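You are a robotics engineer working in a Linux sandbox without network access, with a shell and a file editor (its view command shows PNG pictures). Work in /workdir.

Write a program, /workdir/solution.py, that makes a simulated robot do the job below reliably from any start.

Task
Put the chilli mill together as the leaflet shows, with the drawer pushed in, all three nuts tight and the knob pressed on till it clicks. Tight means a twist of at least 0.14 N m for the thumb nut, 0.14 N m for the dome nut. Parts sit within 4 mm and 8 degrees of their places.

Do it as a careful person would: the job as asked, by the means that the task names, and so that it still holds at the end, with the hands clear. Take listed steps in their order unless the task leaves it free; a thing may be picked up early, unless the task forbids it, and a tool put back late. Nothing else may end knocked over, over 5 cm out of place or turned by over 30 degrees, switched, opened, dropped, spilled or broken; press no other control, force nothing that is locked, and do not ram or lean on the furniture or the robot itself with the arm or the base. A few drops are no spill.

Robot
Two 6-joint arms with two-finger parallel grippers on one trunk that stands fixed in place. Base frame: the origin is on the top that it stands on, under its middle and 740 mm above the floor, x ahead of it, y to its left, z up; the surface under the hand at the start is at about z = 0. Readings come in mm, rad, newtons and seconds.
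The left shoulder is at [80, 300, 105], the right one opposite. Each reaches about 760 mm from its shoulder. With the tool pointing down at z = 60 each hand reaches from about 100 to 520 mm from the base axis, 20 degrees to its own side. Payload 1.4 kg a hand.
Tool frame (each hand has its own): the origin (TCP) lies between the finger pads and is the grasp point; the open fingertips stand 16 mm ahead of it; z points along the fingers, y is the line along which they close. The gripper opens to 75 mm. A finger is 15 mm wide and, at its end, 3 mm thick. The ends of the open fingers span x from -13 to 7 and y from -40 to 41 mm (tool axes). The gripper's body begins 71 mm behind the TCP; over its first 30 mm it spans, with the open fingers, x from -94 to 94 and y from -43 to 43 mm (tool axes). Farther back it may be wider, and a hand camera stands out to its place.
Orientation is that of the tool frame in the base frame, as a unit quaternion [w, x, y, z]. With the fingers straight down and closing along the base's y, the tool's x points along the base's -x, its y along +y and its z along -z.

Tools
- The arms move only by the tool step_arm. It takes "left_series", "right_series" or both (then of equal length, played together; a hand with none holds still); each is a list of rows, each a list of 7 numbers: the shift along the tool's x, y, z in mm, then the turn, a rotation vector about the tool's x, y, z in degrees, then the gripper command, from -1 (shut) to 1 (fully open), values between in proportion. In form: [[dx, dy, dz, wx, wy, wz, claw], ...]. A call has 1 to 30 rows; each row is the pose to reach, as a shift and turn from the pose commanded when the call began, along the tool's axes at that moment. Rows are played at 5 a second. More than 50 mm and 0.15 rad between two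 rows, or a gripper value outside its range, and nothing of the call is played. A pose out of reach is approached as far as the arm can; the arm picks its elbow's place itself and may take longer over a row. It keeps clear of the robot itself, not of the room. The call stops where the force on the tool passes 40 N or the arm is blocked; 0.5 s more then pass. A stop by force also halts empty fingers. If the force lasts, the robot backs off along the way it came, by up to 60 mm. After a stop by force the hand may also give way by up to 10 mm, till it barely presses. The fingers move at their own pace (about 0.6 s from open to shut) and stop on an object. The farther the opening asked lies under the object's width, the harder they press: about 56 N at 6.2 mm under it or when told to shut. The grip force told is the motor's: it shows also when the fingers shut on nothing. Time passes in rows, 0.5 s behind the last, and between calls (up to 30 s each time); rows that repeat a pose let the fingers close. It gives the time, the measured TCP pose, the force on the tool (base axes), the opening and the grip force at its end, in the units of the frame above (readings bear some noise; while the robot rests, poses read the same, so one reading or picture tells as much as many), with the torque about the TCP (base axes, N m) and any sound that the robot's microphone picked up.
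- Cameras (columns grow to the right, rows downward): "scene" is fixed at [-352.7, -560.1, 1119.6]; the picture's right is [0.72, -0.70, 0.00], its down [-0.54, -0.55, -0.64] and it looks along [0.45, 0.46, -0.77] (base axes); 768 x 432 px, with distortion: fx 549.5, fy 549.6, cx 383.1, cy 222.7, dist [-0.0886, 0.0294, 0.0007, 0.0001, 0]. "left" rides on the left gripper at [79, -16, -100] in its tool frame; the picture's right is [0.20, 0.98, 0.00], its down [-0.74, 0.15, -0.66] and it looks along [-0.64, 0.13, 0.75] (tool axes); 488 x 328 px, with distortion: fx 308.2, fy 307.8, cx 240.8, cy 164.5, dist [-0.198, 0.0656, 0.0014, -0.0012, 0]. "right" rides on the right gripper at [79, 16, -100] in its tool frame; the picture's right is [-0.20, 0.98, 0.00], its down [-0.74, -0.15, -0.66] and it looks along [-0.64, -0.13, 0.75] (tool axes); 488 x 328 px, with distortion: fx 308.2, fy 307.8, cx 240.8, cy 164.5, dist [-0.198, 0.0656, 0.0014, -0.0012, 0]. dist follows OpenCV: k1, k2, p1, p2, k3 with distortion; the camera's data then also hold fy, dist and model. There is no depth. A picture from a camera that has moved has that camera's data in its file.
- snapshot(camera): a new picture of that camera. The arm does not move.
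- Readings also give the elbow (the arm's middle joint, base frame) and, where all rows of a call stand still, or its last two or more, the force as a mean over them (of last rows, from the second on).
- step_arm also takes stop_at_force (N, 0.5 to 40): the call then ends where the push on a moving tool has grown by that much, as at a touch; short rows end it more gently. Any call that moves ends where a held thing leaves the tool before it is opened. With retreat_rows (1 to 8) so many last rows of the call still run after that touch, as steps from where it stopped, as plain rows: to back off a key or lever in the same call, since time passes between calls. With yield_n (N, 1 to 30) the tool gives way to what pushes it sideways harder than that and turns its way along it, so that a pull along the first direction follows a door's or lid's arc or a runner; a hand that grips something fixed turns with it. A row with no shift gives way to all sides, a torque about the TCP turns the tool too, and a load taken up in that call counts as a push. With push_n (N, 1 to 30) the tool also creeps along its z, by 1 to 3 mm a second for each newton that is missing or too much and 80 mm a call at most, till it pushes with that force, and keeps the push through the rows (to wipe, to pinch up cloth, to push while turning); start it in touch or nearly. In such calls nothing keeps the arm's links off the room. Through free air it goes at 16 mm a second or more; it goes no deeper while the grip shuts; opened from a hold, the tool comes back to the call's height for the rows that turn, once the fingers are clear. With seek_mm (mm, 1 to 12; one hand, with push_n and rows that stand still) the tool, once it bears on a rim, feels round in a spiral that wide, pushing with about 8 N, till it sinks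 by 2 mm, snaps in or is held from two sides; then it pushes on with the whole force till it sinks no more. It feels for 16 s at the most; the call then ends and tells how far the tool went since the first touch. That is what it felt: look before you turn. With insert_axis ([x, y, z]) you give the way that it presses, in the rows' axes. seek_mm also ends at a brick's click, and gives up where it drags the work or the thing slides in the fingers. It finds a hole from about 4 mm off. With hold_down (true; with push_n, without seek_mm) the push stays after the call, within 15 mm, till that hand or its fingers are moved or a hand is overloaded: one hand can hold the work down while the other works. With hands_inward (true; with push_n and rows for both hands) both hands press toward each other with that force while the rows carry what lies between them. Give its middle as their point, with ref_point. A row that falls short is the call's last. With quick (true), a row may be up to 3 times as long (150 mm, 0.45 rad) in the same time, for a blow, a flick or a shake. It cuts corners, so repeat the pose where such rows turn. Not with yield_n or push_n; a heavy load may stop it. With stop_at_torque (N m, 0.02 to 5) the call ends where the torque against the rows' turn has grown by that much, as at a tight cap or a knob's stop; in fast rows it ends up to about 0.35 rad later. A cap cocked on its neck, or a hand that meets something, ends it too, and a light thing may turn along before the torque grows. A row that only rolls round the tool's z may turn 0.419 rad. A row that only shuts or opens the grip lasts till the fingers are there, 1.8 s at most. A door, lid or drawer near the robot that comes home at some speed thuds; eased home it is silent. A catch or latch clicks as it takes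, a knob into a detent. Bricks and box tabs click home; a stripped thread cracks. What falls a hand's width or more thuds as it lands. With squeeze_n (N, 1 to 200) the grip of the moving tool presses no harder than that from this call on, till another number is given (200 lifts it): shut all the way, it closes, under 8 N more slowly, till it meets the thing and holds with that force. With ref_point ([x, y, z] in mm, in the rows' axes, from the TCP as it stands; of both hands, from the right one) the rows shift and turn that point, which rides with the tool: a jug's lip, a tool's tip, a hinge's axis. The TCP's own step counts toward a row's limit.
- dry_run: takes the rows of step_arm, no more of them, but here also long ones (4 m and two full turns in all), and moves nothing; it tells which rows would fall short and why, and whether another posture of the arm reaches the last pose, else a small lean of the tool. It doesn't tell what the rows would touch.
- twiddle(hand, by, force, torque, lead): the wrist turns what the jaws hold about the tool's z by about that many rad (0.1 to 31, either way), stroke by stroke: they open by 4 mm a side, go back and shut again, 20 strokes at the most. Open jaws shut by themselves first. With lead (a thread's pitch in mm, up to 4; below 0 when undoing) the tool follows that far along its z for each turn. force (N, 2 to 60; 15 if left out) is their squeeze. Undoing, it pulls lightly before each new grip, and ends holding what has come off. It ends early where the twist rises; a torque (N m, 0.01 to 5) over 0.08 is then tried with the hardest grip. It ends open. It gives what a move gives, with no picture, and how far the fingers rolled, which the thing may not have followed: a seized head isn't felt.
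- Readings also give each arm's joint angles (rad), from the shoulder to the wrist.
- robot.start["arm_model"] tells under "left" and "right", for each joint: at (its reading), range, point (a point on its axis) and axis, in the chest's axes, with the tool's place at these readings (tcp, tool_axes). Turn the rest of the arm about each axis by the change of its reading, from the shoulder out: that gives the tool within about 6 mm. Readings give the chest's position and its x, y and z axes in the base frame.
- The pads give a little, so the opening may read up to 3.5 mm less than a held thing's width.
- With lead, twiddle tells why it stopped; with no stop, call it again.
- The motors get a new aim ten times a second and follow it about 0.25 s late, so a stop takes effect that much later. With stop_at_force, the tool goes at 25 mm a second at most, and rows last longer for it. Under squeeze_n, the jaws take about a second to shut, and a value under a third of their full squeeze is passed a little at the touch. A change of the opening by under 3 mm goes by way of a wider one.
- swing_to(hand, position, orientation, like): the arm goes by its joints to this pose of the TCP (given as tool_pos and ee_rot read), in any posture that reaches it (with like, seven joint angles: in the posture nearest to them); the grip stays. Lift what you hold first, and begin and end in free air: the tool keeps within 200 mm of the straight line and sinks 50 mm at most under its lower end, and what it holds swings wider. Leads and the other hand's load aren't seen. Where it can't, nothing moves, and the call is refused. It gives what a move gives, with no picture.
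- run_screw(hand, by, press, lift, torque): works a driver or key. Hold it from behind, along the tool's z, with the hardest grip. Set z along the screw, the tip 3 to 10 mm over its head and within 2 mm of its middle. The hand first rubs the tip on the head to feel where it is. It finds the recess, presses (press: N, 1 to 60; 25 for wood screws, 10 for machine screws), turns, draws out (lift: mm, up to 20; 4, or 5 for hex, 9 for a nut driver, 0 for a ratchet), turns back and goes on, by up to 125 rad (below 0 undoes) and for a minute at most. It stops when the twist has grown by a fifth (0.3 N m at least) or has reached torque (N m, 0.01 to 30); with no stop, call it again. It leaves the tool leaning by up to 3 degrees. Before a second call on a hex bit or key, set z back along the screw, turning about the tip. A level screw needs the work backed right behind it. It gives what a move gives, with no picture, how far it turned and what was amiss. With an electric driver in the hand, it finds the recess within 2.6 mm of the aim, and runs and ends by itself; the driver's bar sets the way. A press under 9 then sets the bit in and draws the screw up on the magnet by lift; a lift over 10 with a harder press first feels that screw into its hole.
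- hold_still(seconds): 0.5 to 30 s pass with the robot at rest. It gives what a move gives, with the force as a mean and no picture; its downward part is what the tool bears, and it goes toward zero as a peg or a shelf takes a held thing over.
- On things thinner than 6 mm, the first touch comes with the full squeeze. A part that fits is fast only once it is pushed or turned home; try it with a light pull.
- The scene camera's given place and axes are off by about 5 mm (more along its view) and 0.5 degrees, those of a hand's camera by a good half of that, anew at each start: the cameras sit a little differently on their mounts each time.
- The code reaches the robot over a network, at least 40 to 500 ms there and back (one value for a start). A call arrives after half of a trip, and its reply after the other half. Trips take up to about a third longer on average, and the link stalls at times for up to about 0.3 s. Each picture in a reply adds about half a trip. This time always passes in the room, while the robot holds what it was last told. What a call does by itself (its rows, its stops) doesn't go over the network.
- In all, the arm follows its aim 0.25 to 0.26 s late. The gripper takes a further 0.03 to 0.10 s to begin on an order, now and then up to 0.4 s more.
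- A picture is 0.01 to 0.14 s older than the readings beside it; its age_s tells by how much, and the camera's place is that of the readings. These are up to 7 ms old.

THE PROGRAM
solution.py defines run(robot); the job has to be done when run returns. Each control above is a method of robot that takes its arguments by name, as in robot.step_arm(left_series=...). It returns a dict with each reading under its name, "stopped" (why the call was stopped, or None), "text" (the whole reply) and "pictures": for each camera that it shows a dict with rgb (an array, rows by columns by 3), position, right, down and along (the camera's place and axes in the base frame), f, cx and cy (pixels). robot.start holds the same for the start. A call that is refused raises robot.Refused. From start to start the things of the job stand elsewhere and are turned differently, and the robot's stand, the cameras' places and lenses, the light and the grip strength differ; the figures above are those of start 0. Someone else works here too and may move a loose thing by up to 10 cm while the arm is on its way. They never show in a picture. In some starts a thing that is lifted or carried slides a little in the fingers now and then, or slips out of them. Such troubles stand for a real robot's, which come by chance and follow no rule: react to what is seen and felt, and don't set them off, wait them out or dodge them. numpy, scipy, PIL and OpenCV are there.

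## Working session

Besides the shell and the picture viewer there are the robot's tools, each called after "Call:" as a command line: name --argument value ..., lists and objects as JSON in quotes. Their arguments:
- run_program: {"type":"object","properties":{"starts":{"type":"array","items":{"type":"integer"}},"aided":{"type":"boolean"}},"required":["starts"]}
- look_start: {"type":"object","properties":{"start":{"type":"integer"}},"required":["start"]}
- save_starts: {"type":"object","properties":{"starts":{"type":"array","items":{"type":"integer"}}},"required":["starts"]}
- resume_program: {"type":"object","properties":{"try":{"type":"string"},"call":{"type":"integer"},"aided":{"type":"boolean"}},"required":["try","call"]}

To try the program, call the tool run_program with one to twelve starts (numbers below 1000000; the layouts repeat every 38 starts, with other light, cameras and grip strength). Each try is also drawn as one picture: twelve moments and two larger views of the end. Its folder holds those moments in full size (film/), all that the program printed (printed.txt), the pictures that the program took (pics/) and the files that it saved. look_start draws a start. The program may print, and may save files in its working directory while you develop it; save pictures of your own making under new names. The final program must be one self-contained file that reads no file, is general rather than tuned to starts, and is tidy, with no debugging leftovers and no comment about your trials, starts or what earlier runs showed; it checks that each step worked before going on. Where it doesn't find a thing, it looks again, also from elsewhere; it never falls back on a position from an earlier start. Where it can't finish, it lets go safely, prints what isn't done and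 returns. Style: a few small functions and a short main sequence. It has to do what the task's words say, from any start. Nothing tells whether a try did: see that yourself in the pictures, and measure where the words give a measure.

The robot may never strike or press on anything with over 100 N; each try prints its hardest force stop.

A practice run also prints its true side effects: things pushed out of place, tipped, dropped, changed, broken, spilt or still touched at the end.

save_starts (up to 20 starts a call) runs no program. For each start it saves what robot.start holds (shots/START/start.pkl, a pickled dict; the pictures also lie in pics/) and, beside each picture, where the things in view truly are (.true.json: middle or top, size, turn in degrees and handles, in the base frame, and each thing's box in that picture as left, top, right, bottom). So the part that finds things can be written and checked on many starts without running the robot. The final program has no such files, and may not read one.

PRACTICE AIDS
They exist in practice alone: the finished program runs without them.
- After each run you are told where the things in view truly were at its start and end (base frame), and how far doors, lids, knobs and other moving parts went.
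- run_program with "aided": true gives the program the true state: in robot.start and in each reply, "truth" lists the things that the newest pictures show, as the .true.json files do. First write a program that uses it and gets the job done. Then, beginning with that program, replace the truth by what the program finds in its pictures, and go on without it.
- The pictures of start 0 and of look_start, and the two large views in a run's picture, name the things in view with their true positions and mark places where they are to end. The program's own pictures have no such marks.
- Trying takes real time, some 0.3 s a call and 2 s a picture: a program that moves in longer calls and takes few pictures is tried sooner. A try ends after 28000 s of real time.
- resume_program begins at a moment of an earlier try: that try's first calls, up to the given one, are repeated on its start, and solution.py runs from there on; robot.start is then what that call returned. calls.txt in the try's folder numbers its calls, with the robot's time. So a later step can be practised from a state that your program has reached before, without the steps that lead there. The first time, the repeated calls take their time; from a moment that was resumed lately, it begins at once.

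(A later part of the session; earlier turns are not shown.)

```bash
cd /workdir/dev; cat src/60_find.py; sed -n 1,400p src/40_arm.py
```

```text
# ---------------------------------------------------------------- finding

def balance(bench, arm, view):
    """Take the view's white from the board, or else from the camera's last picture of it."""
    x, y = np.meshgrid(np.arange(-150, 151, 20), np.arange(-370, 371, 20))
    points = apply(bench.board.pose, np.c_[x.ravel(), y.ravel(), np.full(x.size, BOARD_TOP)])
    points = points[view.unhidden(points, [bench.case, *view.cover, *view.near])]
    if len(points) > 30:
        arm.white = np.median(view.sample(view.smooth, view.pixels(points)[None])[0], 0)
    view.white = arm.white


def look(bench, arm):
    """A picture from the hand, its camera placed by the mill and, away from that, by the board."""
    view = arm.snapshot()
    if not arm.load and arm.opening > 25:
        arm.sight_fingers(view)
    view.near = bench.fixtures() + arm.twin.body() + arm.body()[:1]
    fixed = [bench.case, *(part for part in bench.fitted if part.kind not in bench.unsteady)]
    if norm((arm.tool - bench.case.pose)[:2, 3]) > 130:
        fixed.append(bench.board)
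    arm.sight(view, fixed, without(bench.things(), *fixed))
    balance(bench, arm, view)
    return view


def go(bench, arm, joints):
    make_room(bench, arm)
    if arm.follow(bench.route(arm, joints))['stopped'] or norm((arm.tool - arm.tool_at(joints))[:3, 3]) > 35:
        raise Trouble('the %s arm was stopped on its way' % arm.side)


def travel(bench, arm, tool):
    go(bench, arm, arm.nearest(tool))


def guesses_for(bench, part):
    """Poses that a resting part may have, with the play of their tilt: as believed, or leaning on the board's edge."""
    pose, foot = part.pose, part.pose[:3, 3]
    level = min((0, BOARD_TOP), key=lambda z: abs(z - foot[2]))
    upright = move(*foot[:2], (level + foot[2]) / 2, yaw=heading(pose))
    guesses = [(upright, 0.7) if lean(pose) < 3 and abs(level - foot[2]) < 5 else (pose, 3)]
    if lean(pose) < 40 and foot[2] < 16 and -6 < bench.off_board(foot) < 0.6 * part.kind.width:
        hinge = np.cross((0, 0, 1), unit(bench.off_board(foot + np.eye(3)) - bench.off_board(foot)))
        for angle in (0, 17, 30):
            leaning = twist([*part.middle, *angle * hinge]) @ move(yaw=heading(pose)) @ move(*-part.shape.middle)
            guesses.append((bench.resting(part.shape, leaning), 3.5))
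    return guesses


def track(bench, view, part, sigma):
    """Correct a resting part's pose from a picture; tell how well it shows, 0 if it does not."""
    guesses, others, best = guesses_for(bench, part), without(bench.things(), part), 0.3
    for play, handicap in ((sigma, 0), (3 * sigma, 0.08)):
        for index, (guess, tilt) in enumerate(guesses):
            prior = spread(play, play, max(2, play / 2), tilt, tilt, min(1.5 * play, 12))
            pose, fit = fit_thing(view, Thing(part.shape, guess, part.kind), prior, others, guesses=int(2 + play / 4))
            if fit.support - handicap - 0.02 * bool(index) > best:
                best, part.pose = fit.support - handicap, pose
        if best > 0.45:
            break
    return best * (best > 0.3)


def close_look(bench, point, used=()):
    """A picture of a point from near by, if possible from another side than the views used so far."""
    azimuth, tilt = np.meshgrid(np.arange(0, 360, 20), (-15, 0, 15, 30))
    tools = move(*point, yaw=azimuth.ravel()) @ move(pitch=180 - tilt.ravel()) @ move(z=np.array([[-75], [-120], [-165]]))
    tools, obstacles, costs = tools.reshape(-1, 4, 4), bench.obstacles(), []
    solid = [thing for thing in obstacles if thing.distance(point) > 3]
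    if SPINDLE in bench.missing():      # it is tall and may stand anywhere
        obstacles.append(Thing(UNSEEN, bench.board.pose))
    for arm in bench.arms:
        joints, rays = arm.joints_for(tools), (tools @ arm.mount)[:, :3, 3] - point
        cost = bench.posture_cost(arm, joints, OPEN, obstacles) + 0.5 * abs(joints - arm.read).max(1) + norm(rays, axis=1) / 40
        cost += np.minimum(bench.crowding(point + np.linspace(0.15, 0.8, 8)[:, None] * rays[:, None], 4, 10, solid), 10)
        cost += sum(np.interp(unit(rays) @ unit(view.pose[:3, 3] - point), (0.5, 0.9, 1), (0, 2.4, 15)) for view in used)
        costs.append(cost + 4 * abs(unit(rays)[:, 2] - 0.7) + BLOCKED * bool(arm.load))
    side, best = cheapest(np.array(costs))
    if costs[side][best] >= BLOCKED:
        raise Trouble('a place cannot be looked at')
    arm = bench.arms[side]
    arm.set_opening(OPEN)
    travel(bench, arm, tools[best])
    return look(bench, arm)


def make_room(bench, arm):
    """Take the other arm out of this one's way."""
    other = arm.twin
    if not other.load and abs(other.read - other.parked)[:4].max() > 0.2:
        other.follow(bench.route(other, other.parked), rest=0)


# ---------------------------------------------------------------- arms

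PAD = 9                     # the middle of the finger pads lies this far ahead of the TCP
OPEN = 75
AXES = (2, 1, 1, 1, 0, 2)   # of the joints: swivel, shoulder, elbow, wrist pitch, wrist yaw, roll
STIFFNESS = np.array([80, 80, 80, 10, 10, 10])     # of the joints, N m per rad
# How far a joint sags, and how far friction keeps it behind its aim: in rad, without and per unit of leverage.
SAG = np.array([(0, -3.3, -22, -4.5, 0, 0), (0, 7.9, 22.4, 26.3, 0, 0)]) / 1000
DRAG = np.array([(5, 1.2, 5.6, 7.5, 17, 14), (0, 16.2, 12, 50, 0, 0)]) / 1000
# Errors of the readings: joint offsets, sag of the pitch joints, place of the base, and a rest that varies with posture.
ERRORS = spread(*[0.025] * 6, *[0.015] * 3, 11, 11, 3, *[0.004] * 6)

# Rods that the robot keeps apart, as (frame, start, end, radius): foot, shoulder, upper arm, forearm, wrist, hand.
RODS = [(7, (16, 84, 38), (16, -84, 38), 26), (0, (6, 0, 91), (14, 0, 103), 55), (1, (27, 0, -11), (226, 0, 22), 38),
        (2, (-36, 0, -21), (250, 0, -22), 53), (3, (0, 0, -33), (74, 0, 74), 31), (6, (-44, 0, -168), (-44, 0, -166), 35),
        *((6, (1, 37 * side, 15), (x, 57 * side, -63), 3) for side in (1, -1) for x in (3, -98)),
        (6, (-41, 63, -65), (-41, -63, -65), 1)]
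MAST_RODS = np.array([(-6, 0, 6), (10, 0, 69)]), np.array([(2, 0, 13), (-203, 0, 531)]), np.array([61, 20])


def rod_gap(some, others):
    """The least gap between two sets of rods, each given as (starts, extents, radii)."""
    u, v, w = some[1][..., None, :], others[1][..., None, :, :], some[0][..., None, :] - others[0][..., None, :, :]
    uu, uv, vv, uw, vw = (np.einsum('...k,...k', a, b) for a, b in ((u, u), (u, v), (v, v), (u, w), (v, w)))
    s = np.clip((uv * vw - uw * vv) / (uu * vv - uv ** 2 + 1e-6), 0, 1)
    t = np.clip((uv * s + vw) / vv, 0, 1)
    s = np.clip((uv * t - uw) / uu, 0, 1)
    return (norm(w + s[..., None] * u - t[..., None] * v, axis=-1) - some[2][:, None] - others[2]).min((-1, -2))


def spin(axis, angle):
    """Poses turned about one coordinate axis by angles in radians."""
    pose = np.zeros(np.shape(angle) + (4, 4)) + np.eye(4)
    a, b = (axis + 1) % 3, (axis + 2) % 3
    pose[..., a, a] = pose[..., b, b] = np.cos(angle)
    pose[..., b, a], pose[..., a, b] = np.sin(angle), -np.sin(angle)
    return pose


def hand_balls(side, opening):
    """The hand as rows of (x, y, z, radius, room wanted) in the tool's frame."""
    balls = []
    for z, count in ((13.2, 4), (8, 4), (2, 4), (-5, 5), (-13, 5), (-24, 5), (-38, 5), (-54, 4)):
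        radius = np.interp(z, (-62, -13, 13.6), (14, 3.6, 1.5))
        back = np.interp(z, (-62, -13, 13.6), (-74, -33, -7))
        balls += [(x, y * (opening / 2 + radius), z, radius, np.interp(z, (-30, 13), (12, 4)))
                  for x in np.linspace(back + radius, 7 - radius, count) for y in (1, -1)]
    balls += [(x, y * (opening / 2 + 10), z, 9, 11) for x, z in ((-88, -64), (-74, -60)) for y in (1, -1)]
    balls += [(x, y, -86, 20, 14) for x in (-78, -44, -8) for y in (-30, 0, 30)]
    balls += [(-44, 0, z, 38, 15) for z in (-115, -160)]
    y = -16 if side == 'left' else 16
    return np.array(balls + [(85, y, -107, 26, 12), (55, y, -108, 9, 12), (30, y, -116, 9, 12), (5, y, -124, 9, 12)])


def hand_cover(tool, opening):
    """The parts of the hand that show in its camera."""
    return [Thing(shape, tool @ move(y=side * opening / 2)) for side, shape in FINGERS.items()] + [Thing(PALM, tool)]


class Arm:
    """One arm: its kinematics, the errors of its readings as learnt from pictures, and its moves."""

    def __init__(self, robot, side, sounds):
        self.robot, self.side, self.sounds, self.twin = robot, side, sounds, None
        model, chest = robot.start['arm_model'][side], np.array(robot.start['chest position'])
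        joints = [0, 1, 3, 4, 5, 6]
        points, axes = np.array(model['point'])[joints] + chest, np.array(model['axis'])[joints]
        tool = frame(Rotation.from_matrix(np.transpose(model['tool_axes'])).as_matrix(), model['tcp'] + chest)
        wrist = points[4] + axes[4] * ((points[5] - points[4]) @ axes[4])
        self.base = points[0] * (1, 1, 0)
        self.shoulder = norm((points[1] - self.base)[:2]), points[1, 2]
        self.lengths = norm(np.diff([*points[1:4], wrist], axis=0), axis=1)
        self.offset = (tool[:3, 3] - wrist) @ tool[:3, :3]
        self.links = [move(*self.base), move(self.shoulder[0], 0, self.shoulder[1]), move(self.lengths[0]),
                      move(self.lengths[1]), move(self.lengths[2], pitch=90), move()]
        self.read = self.inverse(tool)
        ranges = np.array(model['range'])[joints]
        middle = (self.read + ranges.mean(1) - np.array(model['at'])[joints]) * (0, 1, 1, 1, 0, 0)
        self.limits = middle - np.ptp(ranges, axis=1) / 2, middle + np.ptp(ranges, axis=1) / 2
        self.limits[0][2] = 0.25                                # the elbow stays bent

        self.stated_mount = inv(tool) @ View(robot.start['pictures'][side]).pose
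        self.mount, self.mount_spread = self.stated_mount, spread(2, 2, 3.5, 0.2, 0.2, 0.2)
        self.error, self.error_spread = np.zeros(18), ERRORS
        self.sighted_at, self.white = self.read, np.full(3, 160)
        self.aim, self.adrift = self.read, True                 # adrift: the commanded pose is not known exactly
        self.trim = np.zeros((2, 6))                            # corrects SAG and DRAG
        self.claw, self.opening = 1.0, robot.start[side + '_width']
        self.refusals = []                                      # (joints, mm that the robot stops short of them)
        self.load, self.grip = None, None                       # the thing held, and its pose in the tool's frame
        self.parked = self.nearest(move(*self.base, yaw=30 * np.sign(self.base[1])) @ move(215, 0, 260, pitch=160))

    def chain(self, joints):
        """The frames of the six joints and of the tool."""
        frames, pose = [], np.eye(4)
        for k, link in enumerate(self.links):
            pose = pose @ link @ spin(AXES[k], joints[..., k])
            frames.append(pose)
        return frames + [pose @ move(*self.offset)]

    def forward(self, joints):
        return self.chain(joints)[-1]

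    def inverse(self, tool):
        """Joint angles for tool poses; the elbow is straight for a pose out of reach."""
        x, y, z = np.moveaxis(apply(tool, -self.offset[None])[..., 0, :] - self.base, -1, 0)
        swivel = np.arctan2(y, x)
        local = spin(2, -swivel) @ tool
        pitch = np.arctan2(-local[..., 2, 2], local[..., 0, 2])
        yaw = np.arcsin(np.clip(-local[..., 1, 2], -1, 1))
        roll = np.arctan2(local[..., 1, 0], local[..., 1, 1])
        upper, fore, hand = self.lengths
        out, down = np.hypot(x, y) - self.shoulder[0] - hand * np.cos(pitch), self.shoulder[1] - z - hand * np.sin(pitch)
        elbow = np.arccos(np.clip((out ** 2 + down ** 2 - upper ** 2 - fore ** 2) / (2 * upper * fore), -1, 1))
        shoulder = np.arctan2(down, out) - np.arctan2(fore * np.sin(elbow), upper + fore * np.cos(elbow))
        return np.stack([swivel, shoulder, elbow, pitch - shoulder - elbow, yaw, roll], -1)

    def leverage(self, joints):
        """A measure of the weight that each joint bears."""
        reach = self.lengths * np.cos(np.cumsum(joints[..., 1:4], -1)) * (1, 1, 2)
        leverage = np.zeros(joints.shape)
        leverage[..., 1:4] = np.cumsum(reach[..., ::-1], -1)[..., ::-1] / 300
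        return leverage

    def bias(self, read, error):
        """True joint angles less their readings."""
        return error[..., :6] + error[..., 12:] + error[..., [6, 6, 7, 8, 6, 6]] * self.leverage(read)

    def tool_at(self, read, error=None):
        """Where the tool truly is at these readings."""
        error = self.error if error is None else error
        tool = self.forward(read + self.bias(read, error))
        tool[..., :3, 3] += error[..., 9:12]
        return tool

    def joints_for(self, tool):
        """The readings at which the tool is truly at these poses."""
        true = self.inverse(move(*-self.error[9:12]) @ tool)
        return true - self.bias(true - self.bias(true, self.error), self.error)

    def nearest(self, tool, point=(0, 0, 0)):
        """Joints for tool poses; where the joint limits ask for it, the tool leans about a point of it."""
        low, high = self.limits[0] + 0.05, self.limits[1] - 0.05
        joints, wanted = self.joints_for(tool), tool @ move(*point)

        def miss(joints):
            return untwist(inv(wanted) @ self.tool_at(joints) @ move(*point)) * (1, 1, 1, 0.3, 0.3, 0.3)

        for _ in range(12 * np.any((joints < low) | (joints > high))):
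            joints = np.clip(joints, low, high)
            error = miss(joints)[..., None]
            slopes = (np.stack([miss(joints + step) for step in 1e-4 * np.eye(6)], -2) - error[..., None, :, 0]) / 1e-4
            slopes *= ~np.where((slopes @ error)[..., 0] > 0, joints <= low, joints >= high)[..., None]
            damping = 30 + 300 * norm(error[..., :3, :], axis=-2, keepdims=True)
            joints = joints - np.linalg.solve(slopes @ np.swapaxes(slopes, -1, -2) + damping * np.eye(6), slopes @ error)[..., 0]
        return np.clip(joints, low, high)

    def slack(self, joints):
        return np.minimum(joints - self.limits[0], self.limits[1] - joints)

    def rods(self, joints):
        frames = self.chain(joints) + [spin(2, 0 * joints[..., 0]) @ move(*self.base)]
        y = -np.sign(self.base[1])
        rods = [*RODS, (6, (87, 16 * y, -110), (82, 27 * y, -112), 12)]
        ends = np.stack([apply(frames[k], np.array([start, end])) for k, start, end, _ in rods], -3)
        return ends[..., 0, :], ends[..., 1, :] - ends[..., 0, :], np.array([rod[3] for rod in rods])

    def self_gap(self, joints, others):
        """About the room that is left before the robot keeps the arm off itself, the mast or the other arm."""
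        rods, other = self.rods(joints), self.twin.rods(others)
        trunk, hand, limb = ([rods[0][..., k, :], rods[1][..., k, :], rods[2][k]] for k in (slice(3), slice(5, None), slice(3, None)))
        return np.minimum(rod_gap(hand, trunk), rod_gap(limb, [np.concatenate(both) for both in zip(other, MAST_RODS)]))

    def refusal_cost(self, joints):
        """What postures cost for being near one that the robot was found to stop short of."""
        costs = [(15 + 8 * short) * (abs(joints - barred).max(-1) < 0.07) for barred, short in self.refusals]
        return np.max([0 * joints[..., 0], *costs], 0)

    def allows(self, tool):
        """Ask the robot whether it lets the tool come down to a pose, unless its answer is already counted in."""
        above, there = self.nearest(np.array([move(z=120) @ tool, tool]))
        if self.refusal_cost(there):
            return True
        path = np.r_[np.linspace(self.read, above, 5)[1:], np.linspace(above, there, 5)[1:]]
        rows = untwist(inv(self.forward(self.aim)) @ self.forward(path + self.lead(path, self.ways(path))))
        text = self.robot.dry_run(**{self.side + '_series': np.c_[rows, np.zeros(8)].tolist()})['text']
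        refusal = re.search(r'short by ([\d.]+) mm.*no clear posture', text)
        if refusal:
            self.refusals.append((there, float(refusal[1])))
        return not refusal

    @property
    def tool(self):
        return self.tool_at(self.read)

    def balls(self, joints, opening):
        """Middles, radii and room wanted of balls that cover the hand and the arm."""
        frames = self.chain(joints + self.bias(joints, self.error))
        hand = hand_balls(self.side, opening)
        middles = [apply(frames[6], hand[:, :3])]
        middles += [apply(frames[k], np.outer(shares, (self.lengths[k - 1], 0, 0)))
                    for k, shares in ((1, (0.75, 1)), (2, (0.25, 0.5, 0.75, 1)))]
        middles += [apply(frames[3], np.array([(74, 0, 40), (74, 0, 75)]))]
        return (np.concatenate(middles, -2) + self.error[9:12],
                np.r_[hand[:, 3], [45] * 6, 37, 37], np.r_[hand[:, 4], [20] * 8])

    def body(self):
        """The arm as things that the other one keeps clear of."""
        frames = self.chain(self.read + self.bias(self.read, self.error))
        return [Thing(shape, move(*self.error[9:12]) @ frames[k]) for shape, k in ((LINK, 1), (LINK, 2), (WRIST, 3), (HAND, 6))]

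    def call(self, control, **arguments):
        """Use one of the robot's controls and take in its readings; a stop cancels the aims of both arms."""
        try:
            reply = getattr(self.robot, control)(**arguments)
        except self.robot.Refused as refusal:
            self.adrift = True
            raise Trouble('a move is refused: %s' % refusal)
        axes = Rotation.from_quat(np.roll(reply[self.side + '_ee_rot'], -1)).as_matrix()
        self.read = self.inverse(frame(axes, reply[self.side + '_tool_pos']))
        self.opening = reply[self.side + '_width']
        self.sounds.append(reply.get('heard'))
        if self.load:
            self.load.pose = self.tool @ self.grip
        for arm in (self, self.twin) if reply['stopped'] else ():
            arm.aim, arm.adrift = arm.read, True
        return reply

    def reset_aim(self):
        """Command the pose that the arm has."""
        joints, here = self.read, self.forward(self.read)
        with suppress(Trouble):
            self.call('swing_to', hand=self.side, position=here[:3, 3].tolist(),
                      orientation=np.roll(Rotation.from_matrix(here[:3, :3]).as_quat(), 1).tolist())
            self.aim, self.adrift = joints, False

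    def play(self, rows, **options):
        """One call of step_arm with rows of six joints and the claw; give its reply and the rows that are left."""
        aims = np.r_[[self.aim], rows[:30, :6]]
        tools, played = self.forward(aims), len(aims) - 1
        series = np.c_[untwist(inv(tools[0]) @ tools[1:]), rows[:30, 6]]
        reply = self.call('step_arm', **{self.side + '_series': series.tolist()}, **options)
        self.claw = rows[played - 1, 6]
        if reply['stopped']:
            return reply, rows[:0]
        self.aim = aims[played]
        barred = re.search(r'out of reach.*row (\d+):.*short by ([\d.]+)', reply['text'])
        if barred:
            played, short = int(barred[1]), float(barred[2])
            self.refusals.append((aims[played] - self.lead(aims[played], 0), short))
            share = min(short / (norm((tools[played] - tools[played - 1])[:3, 3]) + 1e-6), 1)
            self.aim, self.adrift = aims[played] + share * (aims[played - 1] - aims[played]), True
            if short > 30:
                raise Trouble('a place is out of reach for the %s arm' % self.side)
        return reply, rows[played:]

    def command(self, aims, claws=None, **options):
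        """Send joint aims in rows short enough for step_arm, going on past a few that the robot bars."""
        rows = np.c_[np.clip(aims, self.limits[0] + 0.003, self.limits[1] - 0.003),
                     np.broadcast_to(self.claw if claws is None else claws, len(aims))]
        for _ in range(8):
            if self.adrift:
                self.reset_aim()
            legs = np.linspace(np.r_[[self.aim], rows[:-1, :6]], rows[:, :6], 9, axis=1)
            counts = [int(strides(self.forward(leg)).sum() * (0.39 if 'quick' in options else 1.15)) + 1 for leg in legs]
            reply, rows = self.play(np.concatenate([np.linspace([*leg[0], row[6]], row, count + 1)[1:]
                                                    for leg, row, count in zip(legs, rows, counts)]), **options)
            if not len(rows):
                return reply
        raise Trouble('a way is out of reach for the %s arm' % self.side)

    def lead(self, joints, way):
        """How far the aims must lie beyond joints that move a way, from -1 to 1."""
        leverage = self.leverage(joints)
        return way * (DRAG[0] + DRAG[1] * abs(leverage) + self.trim[1]) - SAG[0] - SAG[1] * leverage + self.trim[0]

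    def ways(self, path):
        return np.clip(np.diff(path, axis=0, prepend=self.read[None]) / 0.0015, -1, 1)

    def ahead(self, path):
        """The aims that take the joints along a path in spite of friction, sag and the wrist's lag."""
        lag = np.diff(path, axis=0, append=path[-1:]) * (0, 0, 0, 0.45, 0.45, 0.45)
        return path + self.lead(path, self.ways(path)) + lag

    def follow(self, path, rest=2, **options):
        aims = self.ahead(np.atleast_2d(path))
        return self.command([*aims, *[aims[-1]] * rest], **options)

    def line(self, goal, speed=100):
        """Joints for rows along a straight line to a tool pose, at about that many mm a second."""
        start = self.tool
        change = untwist(inv(start) @ goal)
        count = int(max(norm(change[:3]), 3 * norm(change[3:])) * 5 / speed) + 1
        return self.nearest(start @ twist(np.outer(np.arange(1, count + 1) / count, change)))

    def through(self, vias):
        """Joints by way of these ones, in steps of under half a row."""
        lengths = strides(self.forward(np.linspace(vias[:-1], vias[1:], 5))).sum(0)
        return np.concatenate([np.linspace(start, end, int(2.4 * length) + 2)[1:]
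                               for start, end, length in zip(vias, vias[1:], lengths) if length > 0.05] or [vias[-1:]])

    def settle(self, path, within=1.0, limit=5):
        """Follow a path, then creep up on its end, learning the trim; tell whether the tool has come to stick."""
        trim = self.trim
        for count in range(6):
            way = self.ways(path)[-1]
            reply = self.follow(path, rest=1)
            path, miss = path[-1:], np.clip(path[-1] - self.read, -0.012, 0.012) * (abs(way) == 1)
            self.trim = np.clip(0.97 * self.trim + 0.35 * np.array([miss, miss * way]), -0.012, 0.012)
            leaning = reply['stopped'] or 'leant on' in reply['text']
            off = np.inf if leaning else norm((self.forward(path[0]) - self.forward(self.read))[:3, 3])
            if off < within:
                return False
            if leaning or count > 1 and off > 10:
                break
        sticking = off > within + 0.7
        if sticking:
            self.trim = trim / 2
        if off > limit:
            raise Trouble('the %s arm does not get to its place' % self.side)
        return sticking

    def strain(self, joints, point, force):
        """How far the aims must lie beyond these joints to exert a force at a point."""
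        frames = self.chain(joints)
        torques = [np.cross(point - f[:3, 3], force) @ f[:3, axis] for f, axis in zip(frames, AXES)]
        return np.array(torques) / 1000 / STIFFNESS

    def skid(self, point):
        """How a point of the hand gives way for each mm that it is pushed up."""
        yielded = self.tool_at(self.read + self.strain(self.read, point, (0, 0, 0.1)))
        shift = apply(yielded @ inv(self.tool), point)[0] - point
        return shift / shift[2]

    def set_opening(self, opening, **options):
        claw = np.clip(2 * opening / OPEN - 1, -1, 1)
        if claw != self.claw or self.adrift or options:
            self.command([self.read + self.lead(self.read, 0)] * 2, claw, **options)

    def holds(self, kind):
        return abs(self.opening + 1 - kind.width) < 5

    def snapshot(self):
        view = View(self.robot.snapshot(camera=self.side)['pictures'][self.side])
        self.read = self.inverse(view.pose @ inv(self.stated_mount))
        self.anchor(view)
        return view

    def anchor(self, view):
        """Place the camera, the fingers and the load where the arm is now believed to be."""
        tool = self.tool
        view.pose = tool @ self.mount
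        view.cover = hand_cover(tool, self.opening)
        if self.load:
            self.load.pose = tool @ self.grip

    def sight_fingers(self, view):
        """Learn from the fingers' edges how the camera sits on the hand."""
        edges = view.edges(view.cover[:2])
        edges = edges[apply(inv(self.tool), edges[:, 0])[:, 2] > -50]
        fit = fit_edges(view, edges, view.pose, self.mount_spread)
        if fit.support > 0.3:
            self.mount, self.mount_spread = self.mount @ inv(twist(fit.twist)), fit.spread + spread(*[0.1] * 3, *[0.02] * 3)
            self.anchor(view)
        return fit

    def sight(self, view, fixed, others):
        """Learn the arm's errors from where fixed things show; doubt what was learnt before if they fit badly."""
        keep = np.exp(-norm(self.read - self.sighted_at) / 0.5)
        fade = np.r_[np.ones(12), [keep] * 6]
        self.error, self.error_spread = self.error * fade, fade[:, None] * self.error_spread * fade
        self.error_spread[12:, 12:] += spread(4, 4, 4, 4, 4, 8) * (1.25 - keep ** 2) / 1e6
        self.sighted_at = self.read
        self.anchor(view)
        error, tool, edges, best = self.error, self.tool, view.edges(fixed, others), Fit(np.zeros(6), None, 0.3)
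        slopes = -untwist(inv(tool) @ self.tool_at(self.read, error + 1e-4 * np.eye(18))).T / 1e-4
        for known, handicap in ((self.error_spread, 0), (self.error_spread + ERRORS / 2, 0.1)):
            prior = slopes @ known @ slopes.T
            fit = fit_edges(view, edges, tool, prior)
            if fit.support - handicap > best.support and fit.length > 250 + 4000 * handicap:
                best, gain = fit, known @ slopes.T @ inv(prior)
                self.error, self.error_spread = error + gain @ fit.twist, known - gain @ (prior - fit.spread) @ gain.T
            if best.support > 0.47 or fit.length < 650:
                break
        self.anchor(view)
        return best


def strides(tools):
    """The steps between tool poses as shares of the longest row that step_arm takes."""
    steps = untwist(inv(tools[:-1]) @ tools[1:])
    return np.maximum(norm(steps[..., :3], axis=-1) / 50, norm(steps[..., 3:], axis=-1) / 8.5)
```

```bash
cd /workdir/dev; sed -n 95,215p src/20_shapes.py; cat pr.py
```

```text
            x, y, z = (abs(points[..., k] - middle[k]) - half[k] for k in range(3))
            flat = corner_distance(x + corner, y + corner) - corner
            nearest = np.minimum(nearest, corner_distance(flat, z))
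        return nearest


def corner_distance(a, b):
    return np.sqrt(np.maximum(a, 0) ** 2 + np.maximum(b, 0) ** 2) + np.minimum(np.maximum(a, b), 0)


def case_shape():
    plate = loft((-54, 54, -79, 79, 72.15), (-55.4, 55.4, -80.9, 80.9, 72.15), (-55.4, 55.4, -80.9, 80.9, 79.8),
                 (-18.9, 18.9, -18.9, 18.9, 79.8), (-18.9, 18.9, -18.9, 18.9, 72.15), (0, 0, 0, 0, 72.15))
    body = along_x(loft((-29.5, 29.5, 21.3, 60.6, 35), (-29.5, 29.5, 21.3, 60.6, -54.8),
                        (-79.5, 79.5, 21.29, 72.14, -54.8), (-79.5, 79.5, 21.29, 72.14, 54.8), (0, 0, 50, 50, 54.8)))
    plinth = loft(*[(d - 76.1, 65.2 - d, d - 91, 91 - d, z) for d, z in
                    [(9, 0), (3, 0), (0.9, 0.9), (0, 3), (0, 4.5), (0.9, 6.3), (3, 7), (20, 7)]])
    studs = [lathe((3.9, 79.81), (2.7, 79.81), (2.7, 96.7), (1.9, 98), (0, 98), at=(0, y, 0), sides=16) for y in (66, -66)]
    return Shape(plate, body, box(-73.2, 54.8, -79.5, 79.5, 7, 21.3), plinth, *studs, mouth(14.8, 72.15), step=3)


def drawer_solids():
    tray = loft((0, 0, 0, 0, 0), (-25.2, 65, -27.9, 27.9, 0), (-25.2, 65, -27.9, 27.9, 35.4),
                (-25.19, 61.5, -24.3, 24.3, 35.4), (-25.19, 61.5, -24.3, 24.3, 3.8), (0, 0, 0, 0, 3.8))
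    pull = along_x(lathe((0, -54), (7, -54), (8.9, -51.9), (8.9, -42.9), (4.8, -42.9), (4.8, -32.4), sides=20))
    return tray, box(-32.4, -25.2, -32.7, 32.7, 0, 41.4), pull + (0, 0, 22.9)


def finger_shape(side):
    return Shape(loft(*[(x0, x1, *sorted((side * y0, side * y1)), z) for x0, x1, y0, y1, z in [
        (0, 0, 9, 9, -76), (-72, 6, 3.7, 28, -76), (-71.9, 6.6, 3.7, 27.7, -62), (-28.7, 6.7, 0.57, 7.2, -13),
        (-5.2, 6.5, -0.3, 2.6, 13.6), (0, 0, 1, 1, 13.6)]]))


CASE = case_shape()
BOARD = Shape(loft(*[(-159.4, 159.4, -379.5, 379.5, z) for z in (1, 8.6)], (0, 0, 0, 0, 8.6)), step=8)
BOARD_TOP, CASE_TOP, CRANK_HEIGHT = 10, 79.8, 164.3
BOARD_UNDER_CASE = move(19.5, 0, -BOARD_TOP)
FINGERS = {side: finger_shape(side) for side in (1, -1)}
PALM = Shape(box(-94, 12, -50, 50, -82, -58), step=50)
HAND = Shape(box(-94, 12, -65, 65, -105, -58), box(-72, 7, -50, 50, -58, -13), box(-29, 7, -42, 42, -13, 14),
             box(-90, 0, -45, 45, -260, -105), box(0, 108, -40, 40, -135, -82), step=50)
LINK = Shape(box(-40, 300, -45, 45, -45, 45), step=50)
WRIST = Shape(box(35, 110, -35, 35, 0, 110), step=50)
ARM_FOOT = Shape(box(-38, 38, -102, 102, 0, 22), box(-45, 45, -45, 45, 0, 75), lathe((0, 0), (50, 0), (50, 140), (0, 140)), step=50)
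MAST_FOOT = Shape(lathe((0, 0), (52, 0), (52, 35), (0, 35)), lathe((0, 35), (36, 35), (36, 120), (0, 120)), step=50)
MAST = Shape(lathe((0, 0), (34, 0), (34, 600), (0, 600)), step=50)
DRAWER_LANE = Shape(box(-200, -50, -48, 48, 12, 60), step=50)
UNSEEN = Shape(box(-160, 160, -380, 380, 0, 140), step=50)
LEAFLET_ROOM = Shape(box(0, 120, -310, 310, 20, 290), step=50)
WALL = Shape(box(-500, 420, 612, 700, 0, 900), step=500)
DISH = Shape(loft((-61, 61, -98.5, 98.5, 0), (-62.5, 62.5, -100, 100, 12), (-58, 58, -95.5, 95.5, 12.1),
                  (-56, 56, -93.5, 93.5, 3), (0, 0, 0, 0, 3)), step=6)
DISH_FOOD = Shape(box(-44, 44, -84, 84, 0, 34), step=50)
LEAFLETS_BY_BOARD, DISH_BY_BOARD = move([186, 15], [0, -945], pitch=22), move(-65, -510)


# Colours as View.tints gives them, and how far they vary.
STEEL = (0.02, -0.02, -0.45), (0.125, 0.185, 0.8)
IRON = (0, 0.05, -1.35), (0.12, 0.19, 0.74)
BRASS = (0.27, -1.0, -0.6), (0.2, 0.43, 1.0)
RED = (0.98, -0.04, -1.45), (0.41, 0.19, 0.75)
OAK = (0.27, -0.39, -0.85), (0.2, 0.28, 0.69)
WALNUT = (0.3, -0.24, -0.88), (0.21, 0.24, 0.69)


@dataclass(frozen=True, eq=False)
class Kind:
    """A kind of part. Its frame is upright as fitted, with z through the place where it is gripped."""
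    name: str
    shape: Shape
    colour: tuple
    symmetry: int           # yaws that look alike
    width: float            # between the fingers
    heights: tuple          # of the finger pads
    tipping: float          # the lean from which it still falls back upright
    grip_step: int = 10     # degrees between the directions it can be gripped from
    reversible: bool = False


DRAWER = Kind('drawer', Shape(*drawer_solids(), step=2.5), OAK, 1, 56, (22, 28), 50, 180)
PULL = Kind('drawer pull', Shape(*(s + (66, 0, 0) for s in drawer_solids())), BRASS, 1, 0, (21,), 0)
SPINDLE = Kind('spindle', Shape(
    lathe((0, 0), (13.7, 0), (13.7, 6.8), (6.2, 22.4), (0, 22.4)), lathe((5.9, 22.4), (5.9, 99.1), (5.3, 99.6), (0, 99.6)),
    lathe((3.9, 99.6), (3.9, 109.4), (0, 109.4), sides=6),
    lathe((2.9, 109.4), (2.9, 120.4), (2, 121.9), (0, 121.9), sides=16)), STEEL, 6, 12, (54, 64), 10)
RING = Kind('burr ring', Shape(box(-17.8, 17.8, -17.8, 17.8, 0, 17.3), mouth(14.7, 17.3), mouth(14.7, 0) * (1, -1, -1)),
            STEEL, 4, 36, (14, 16), 55, 90, reversible=True)
HOPPER = Kind('hopper', Shape(
    lathe((0, 0), (29.3, 0), (29.3, 58.1), (26.8, 58.1), (25.6, 25), (0, 25)), box(-8.8, 8.8, -61, 61, 0, 4.69),
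    *[tube(3.4, 11, 0, 4.7, at=(0, y, 0), sides=20) for y in (66, -66)], step=2), RED, 2, 58.5, (42, 48), 40)
NUT = Kind('thumb nut', Shape(lathe((3.2, 0), (8.2, 0), (8.2, 5.1)), tube(3.2, 12.35, 5.1, 15)), BRASS, 36, 24.7, (10, 12, 6), 38)
LID = Kind('lid', Shape(tube(6.5, 25, 0, 5.5), tube(6.5, 29.6, 5.5, 8.1), tube(6.5, 11.85, 8.1, 20.9)), IRON, 36, 23.7, (17, 19), 70)
SPACER = Kind('spacer ring', Shape(tube(7.3, 16.8, 0, 11)), BRASS, 36, 33.6, (7.5, 9), 65, reversible=True)
CRANK = Kind('crank', Shape(
    lathe((0, 0), (10.8, 0), (10.8, 11.7), (0, 11.7)), mouth(4.25, 11.7, sides=6), box(-6.75, 6.75, -85.7, -5, 0.3, 5.4),
    lathe((4.9, 5.41), (3.9, 5.41), (3.9, 25.1), (2.9, 25.9), (0, 25.9), at=(0, -78.1, 0), sides=16)), STEEL, 1, 21.6, (8, 9.5), 45)
DOME = Kind('dome nut', Shape(lathe((3.2, 4), (3.2, 0), (12.4, 0), (12.4, 13.3), (9.9, 17.1), (4.95, 20), (0, 20.2))),
            STEEL, 36, 24.8, (8, 10), 50)
KNOB = Kind('knob', Shape(lathe((4.2, 4), (4.2, 0), (9.8, 0), (11.5, 11.4), (14.1, 21.5), (13.9, 28.7), (10.5, 34.1), (0, 35.1))),
            WALNUT, 36, 28, (23, 26), 20)
CRANK_PIN = Kind('crank pin', Shape(lathe((0, 0), (3.9, 0), (3.9, 20), (0, 20))), STEEL, 36, 7.8, (11.3, 13.3), 0)
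PARTS = (DRAWER, SPINDLE, RING, HOPPER, NUT, NUT, LID, SPACER, CRANK, DOME, KNOB)


@dataclass(eq=False)
class Thing:
    shape: Shape
    pose: np.ndarray
    kind: Kind = None
    failed: list = field(default_factory=list)      # (carry, penalty, degrees it extends to) that did not work
    vetted: bool = False                            # its pose agrees with pictures from two sides

    @property
    def middle(self):
        return apply(self.pose, self.shape.middle)[0]

    def distance(self, points):
        return self.shape.distance((points - self.pose[:3, 3]) @ self.pose[:3, :3])


"""pseudo-replay of an unaided run from its pictures: pr.py run until [e:N = fingers empty from call N] [s:N = first move after call N stopped]"""
import sys,os; sys.path.insert(0,'/workdir/dev')
if os.environ.get('V'): sys.path.insert(0,os.environ['V'])
from exp import *
from pm import pics
import pickle,json,cv2
class Stop(Exception): pass
def picture(f):
    j=json.load(open(f[:-3]+'json')); j['rgb']=cv2.imread(f)[...,::-1]; return j
NAME={id(v):k for k,v in H.named().items()}
def why(s,arm,path,far=25):
    points, radii, room = arm.balls(path, arm.opening); by={}
    if arm.load:
        c,z=arm.load.shape.filling; points=np.concatenate([points,apply(arm.tool_at(path)@arm.grip,c)],1); radii=np.r_[radii,z]
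    for t in without(s.obstacles()+arm.twin.body(),arm.load):
        g=(t.distance(points)-radii)
        if g.min()<far: i=np.unravel_index(g.argmin(),g.shape); by[NAME.get(id(t.shape))]=(round(g.min()),int(i[0]),int(i[1]))
    return by
class Ghost:
    Refused=type('Refused',(Exception,),{})
    def __init__(s,run,until,ev):
        s.start=pickle.load(open('/workdir/shots/%s/start.pkl'%run.split('_')[1],'rb')); s.pics=pics(run); s.n=0; s.sim=0; s.until=until; s.ev=ev; s.last={}
        s.C={int(c[0]):c for c in (l.split() for l in open('/workdir/runs/%s_start%s/calls.txt'%tuple(run.split('_'))))}
        s.out=open('out.txt','w',buffering=1); s.w={'left':75,'right':75}; s.b=None; os.makedirs('ov',exist_ok=True)
    def snapshot(s,camera):
        H.flush(); n,t,f=next(p for p in s.pics if p[0]>s.n)
        if n>s.until: raise Stop
        assert camera in f,('desync',n,camera); s.n,s.sim=n,t; p=picture(f)
        if camera!='scene':
            a=s.b.arms[camera=='right']; d=norm((a.forward(a.read)-View(p).pose@inv(a.stated_mount))[:3,3])
            if d>14: log('OFF by %.0f'%d)
        return {'pictures':{camera:p}}
    def reply(s,a,joints,stopped=None):
        t=a.forward(joints); return {a.side+'_tool_pos':t[:3,3],a.side+'_ee_rot':np.roll(Rotation.from_matrix(t[:3,:3]).as_quat(),1),a.side+'_width':s.w[a.side],'stopped':stopped,'text':'','heard':'snap',a.side+'_contact_force':0,a.side+'_wrist_torque':0}
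    def swing_to(s,hand,**k): a=s.b.arms[hand=='right']; return s.reply(a,a.read)
    def dry_run(s,**k): return {'text':''}
    def step_arm(s,**k):
        a=s.b.arms['right_series' in k]; row=np.array(k[a.side+'_series'][-1]); aim=a.inverse(a.forward(a.aim)@twist(row[:6])); j=aim-a.lead(aim,0); stopped=None
        nxt=next((p[0] for p in s.pics if p[0]>s.n),s.n); W=[m for m in range(s.n,nxt) if m in s.C and s.C[m][3]=='swing_to']
        if row[6]>-.99: s.w[a.side]=(row[6]+1)*37.5
        else:
            pad=apply(a.tool_at(j),np.array([[0,0,9.]]))[0]; p=a.load or min(s.b.loose+s.b.fitted,key=lambda p:norm(pad-apply(p.pose,np.array([[0,0,p.kind.heights[0]]]))[0]),default=None)
            s.w[a.side]=7 if not p or p.kind is CRANK and p in s.b.fitted or len(s.b.fitted)>8 and a.side=='right' and not a.load and a.twin.load is None and p.kind is not KNOB and p in s.b.fitted else p.kind.width-1
            if ('e',s.n) in s.ev: s.w[a.side]=0
        if 'stop_at_torque' in k and W: stopped='torque'
        if ('s',s.n) in s.ev and sys._getframe(5).f_code.co_name=='go': s.ev.remove(('s',s.n)); stopped='force'; j=a.read
        return s.reply(a,j,stopped)
def settle(s,path,*a,**k): s.follow(path); s.read=path[-1]; return False
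mill.Arm.settle=settle
_route=Bench.route
def route(b,a,goal):
    p=_route(b,a,goal); log('route',a.side,len(p),'rows to',a.tool_at(goal)[:3,3].round(),'cost %.1f'%b.path_cost(a,p),why(b,a,p),'self %.0f'%a.self_gap(p,a.twin.read).min()); H.save('r%d'%H.R.n,(b,a,goal)) if os.environ.get('R') else 0; return p
Bench.route=route
_init=Bench.__init__
def init(b,robot): _init(b,robot); robot.b=b
Bench.__init__=init
if __name__=='__main__':
    run=sys.argv[1]; d='/tmp/pr_'+run; os.makedirs(d,exist_ok=True); os.chdir(d)
    R=H.R=Ghost(run,int(sys.argv[2]),[(x[0],int(x[2:])) for x in sys.argv[3:] if x[1]==':']); ck=[x for x in sys.argv[3:] if x[:2]=='ck']
    try:
        if ck:
            R.b=b=H.restore('ck_%s.pkl'%ck[0][2:]); first=int(ck[0][2:].split('_')[0])
            for f,seat in mill.STEPS[first:]:
                while not attempt(b,f,seat): attempt(b,mill.inspect,[s for _,s in mill.STEPS].index(seat))
        else:
            for f in glob.glob('ck_*'): os.remove(f)
            mill.run(R)
    except Stop: H.save('end',R.b)
    except AssertionError as e: log(e); print(e); H.save('end',R.b)
    H.flush()
```

```bash
cd /workdir/dev; cat un.py; cat cs.py; python cs.py 029_206 | tail -8; cat /workdir/runs/029_start206/printed.txt | head -40; ls /workdir/runs/029_start206/pics | tail -8; tail -25 /workdir/runs/029_start206/calls.txt
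```

```text
"""rebuild arm postures of an unaided run from its pictures"""
from p import *
from pm import pics
import json,cv2,harness as H
np.set_printoptions(precision=2,suppress=True,linewidth=200)
def picture(f):
    j=json.load(open(f[:-3]+'json')); j['rgb']=cv2.imread(f)[...,::-1]; return j
def setup(run,steps):
    s=int(run.split('_')[1]); b=bench(s%38)
    for f,seat in STEPS[:steps]:
        ps=[p for p in b.loose if p.kind is seat.kind]
        if ps: b.loose.remove(ps[0])
        b.fitted.append(Thing(seat.kind.shape,b.case.pose@move(*seat.place),seat.kind))
    for a in b.arms: a.read=a.parked
    return b
def posture(b,run,n):
    f=[p for p in pics(run) if p[0]==n][0][2]; a=b.arms['right' in f]; v=View(picture(f)); a.read=a.inverse(v.pose@inv(a.stated_mount)); return a,v
NAME={id(v):k for k,v in H.named().items()}
def why(s,arm,path):
    points, radii, room = arm.balls(path, arm.opening); by={}
    for t in without(s.obstacles()+arm.twin.body(),arm.load):
        g=(t.distance(points)-radii); 
        if g.min()<25: i=np.unravel_index(g.argmin(),g.shape); by[NAME.get(id(t.shape))]=(round(g.min()),int(i[0]),int(i[1]))
    return by
import sys
for run in sys.argv[1:]:
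    d='/workdir/runs/%s_start%s'%tuple(run.split('_')); C=[l.split() for l in open(d+'/calls.txt')]; s=''
    for i,c in enumerate(C):
        if i%50==0: s+=' [%s %.0fs]'%(c[0],float(c[1]))
        s+={'step_arm':'.','snapshot':'o','dry_run':'d','swing_to':'W'}[c[3]]
    print(run,s)
029_206  [1 1s]W..W..o..o..o.o.o..o.dd..o....o..o.o..o...o.ddddd. [51 127s]oddddd.o....o..o.o.o..o..o...o........odddd..o.... [101 204s]o.o..o..o..o.o......o..o..odddd..o......o..o.o.... [151 268s]o...o......o..o...o..o..odddd..o..o..o.o....o....o [201 339s].o..o..odddd..o....o.o..o..o.o......o..o..o...o... [251 418s].....o..o..o..o..o..o..o..o.o.o.o..o...........o.. [301 566s]........o...W..o.....W..o.ddddW..o..o......o.o.odd [351 651s]dd..o..o.....o.o..o.o..o....o..o..o..o..o......o.. [401 729s]o..o..o..o..o..o..o.o.o.o.o..o......o......o...... [451 877s]o...W..o......W..odddd..o..o..o.o......o..o..o..o. [501 954s].odddd..o...o..o.o.o..o..o..odddd..o.o..o.o......o [551 1028s]...o......o...o..o..o..odd..odd.o..o.oW...o.o..o.o [601 1131s]..o.o..o.o..o.o..o.o..o.o..o.
the thumb nut is not in the fingers
there is no free way for the left arm
there is no free way for the left arm
there is no free way for the left arm
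there is no free way for the left arm
there is no free way for the left arm
there is no free way for the left arm
there is no free way for the left arm
there is no free way for the left arm
not done: dome nut, knob
672_right.json
672_right.png
675_right.json
675_right.png
677_right.json
677_right.png
680_right.json
680_right.png
605 1142.9 s snapshot
606 1145.6 s step_arm
607 1150.7 s step_arm
608 1150.9 s snapshot
609 1157.7 s step_arm
610 1158.0 s snapshot
611 1160.5 s step_arm
612 1165.5 s step_arm
613 1165.7 s snapshot
614 1172.3 s step_arm
615 1172.6 s snapshot
616 1175.1 s step_arm
617 1180.2 s step_arm
618 1180.4 s snapshot
619 1186.8 s step_arm
620 1187.2 s snapshot
621 1189.7 s step_arm
622 1194.5 s step_arm
623 1194.8 s snapshot
624 1201.2 s step_arm
625 1201.5 s snapshot
626 1204.2 s step_arm
627 1209.1 s step_arm
628 1209.4 s snapshot
629 1215.0 s step_arm
```

```bash
cd /workdir/dev; ls /workdir/runs/029_start206 /workdir/runs/029_start206/film; python pm.py 029_206 560-600
```

```text
/workdir/runs/029_start206:
calls.txt
film
film.png
pics
printed.txt
solution.py

/workdir/runs/029_start206/film:
00_0s.png
01_59s.png
02_115s.png
03_148s.png
04_211s.png
05_295s.png
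06_412s.png
07_577s.png
08_799s.png
09_933s.png
10_1093s.png
11_1215s.png
```

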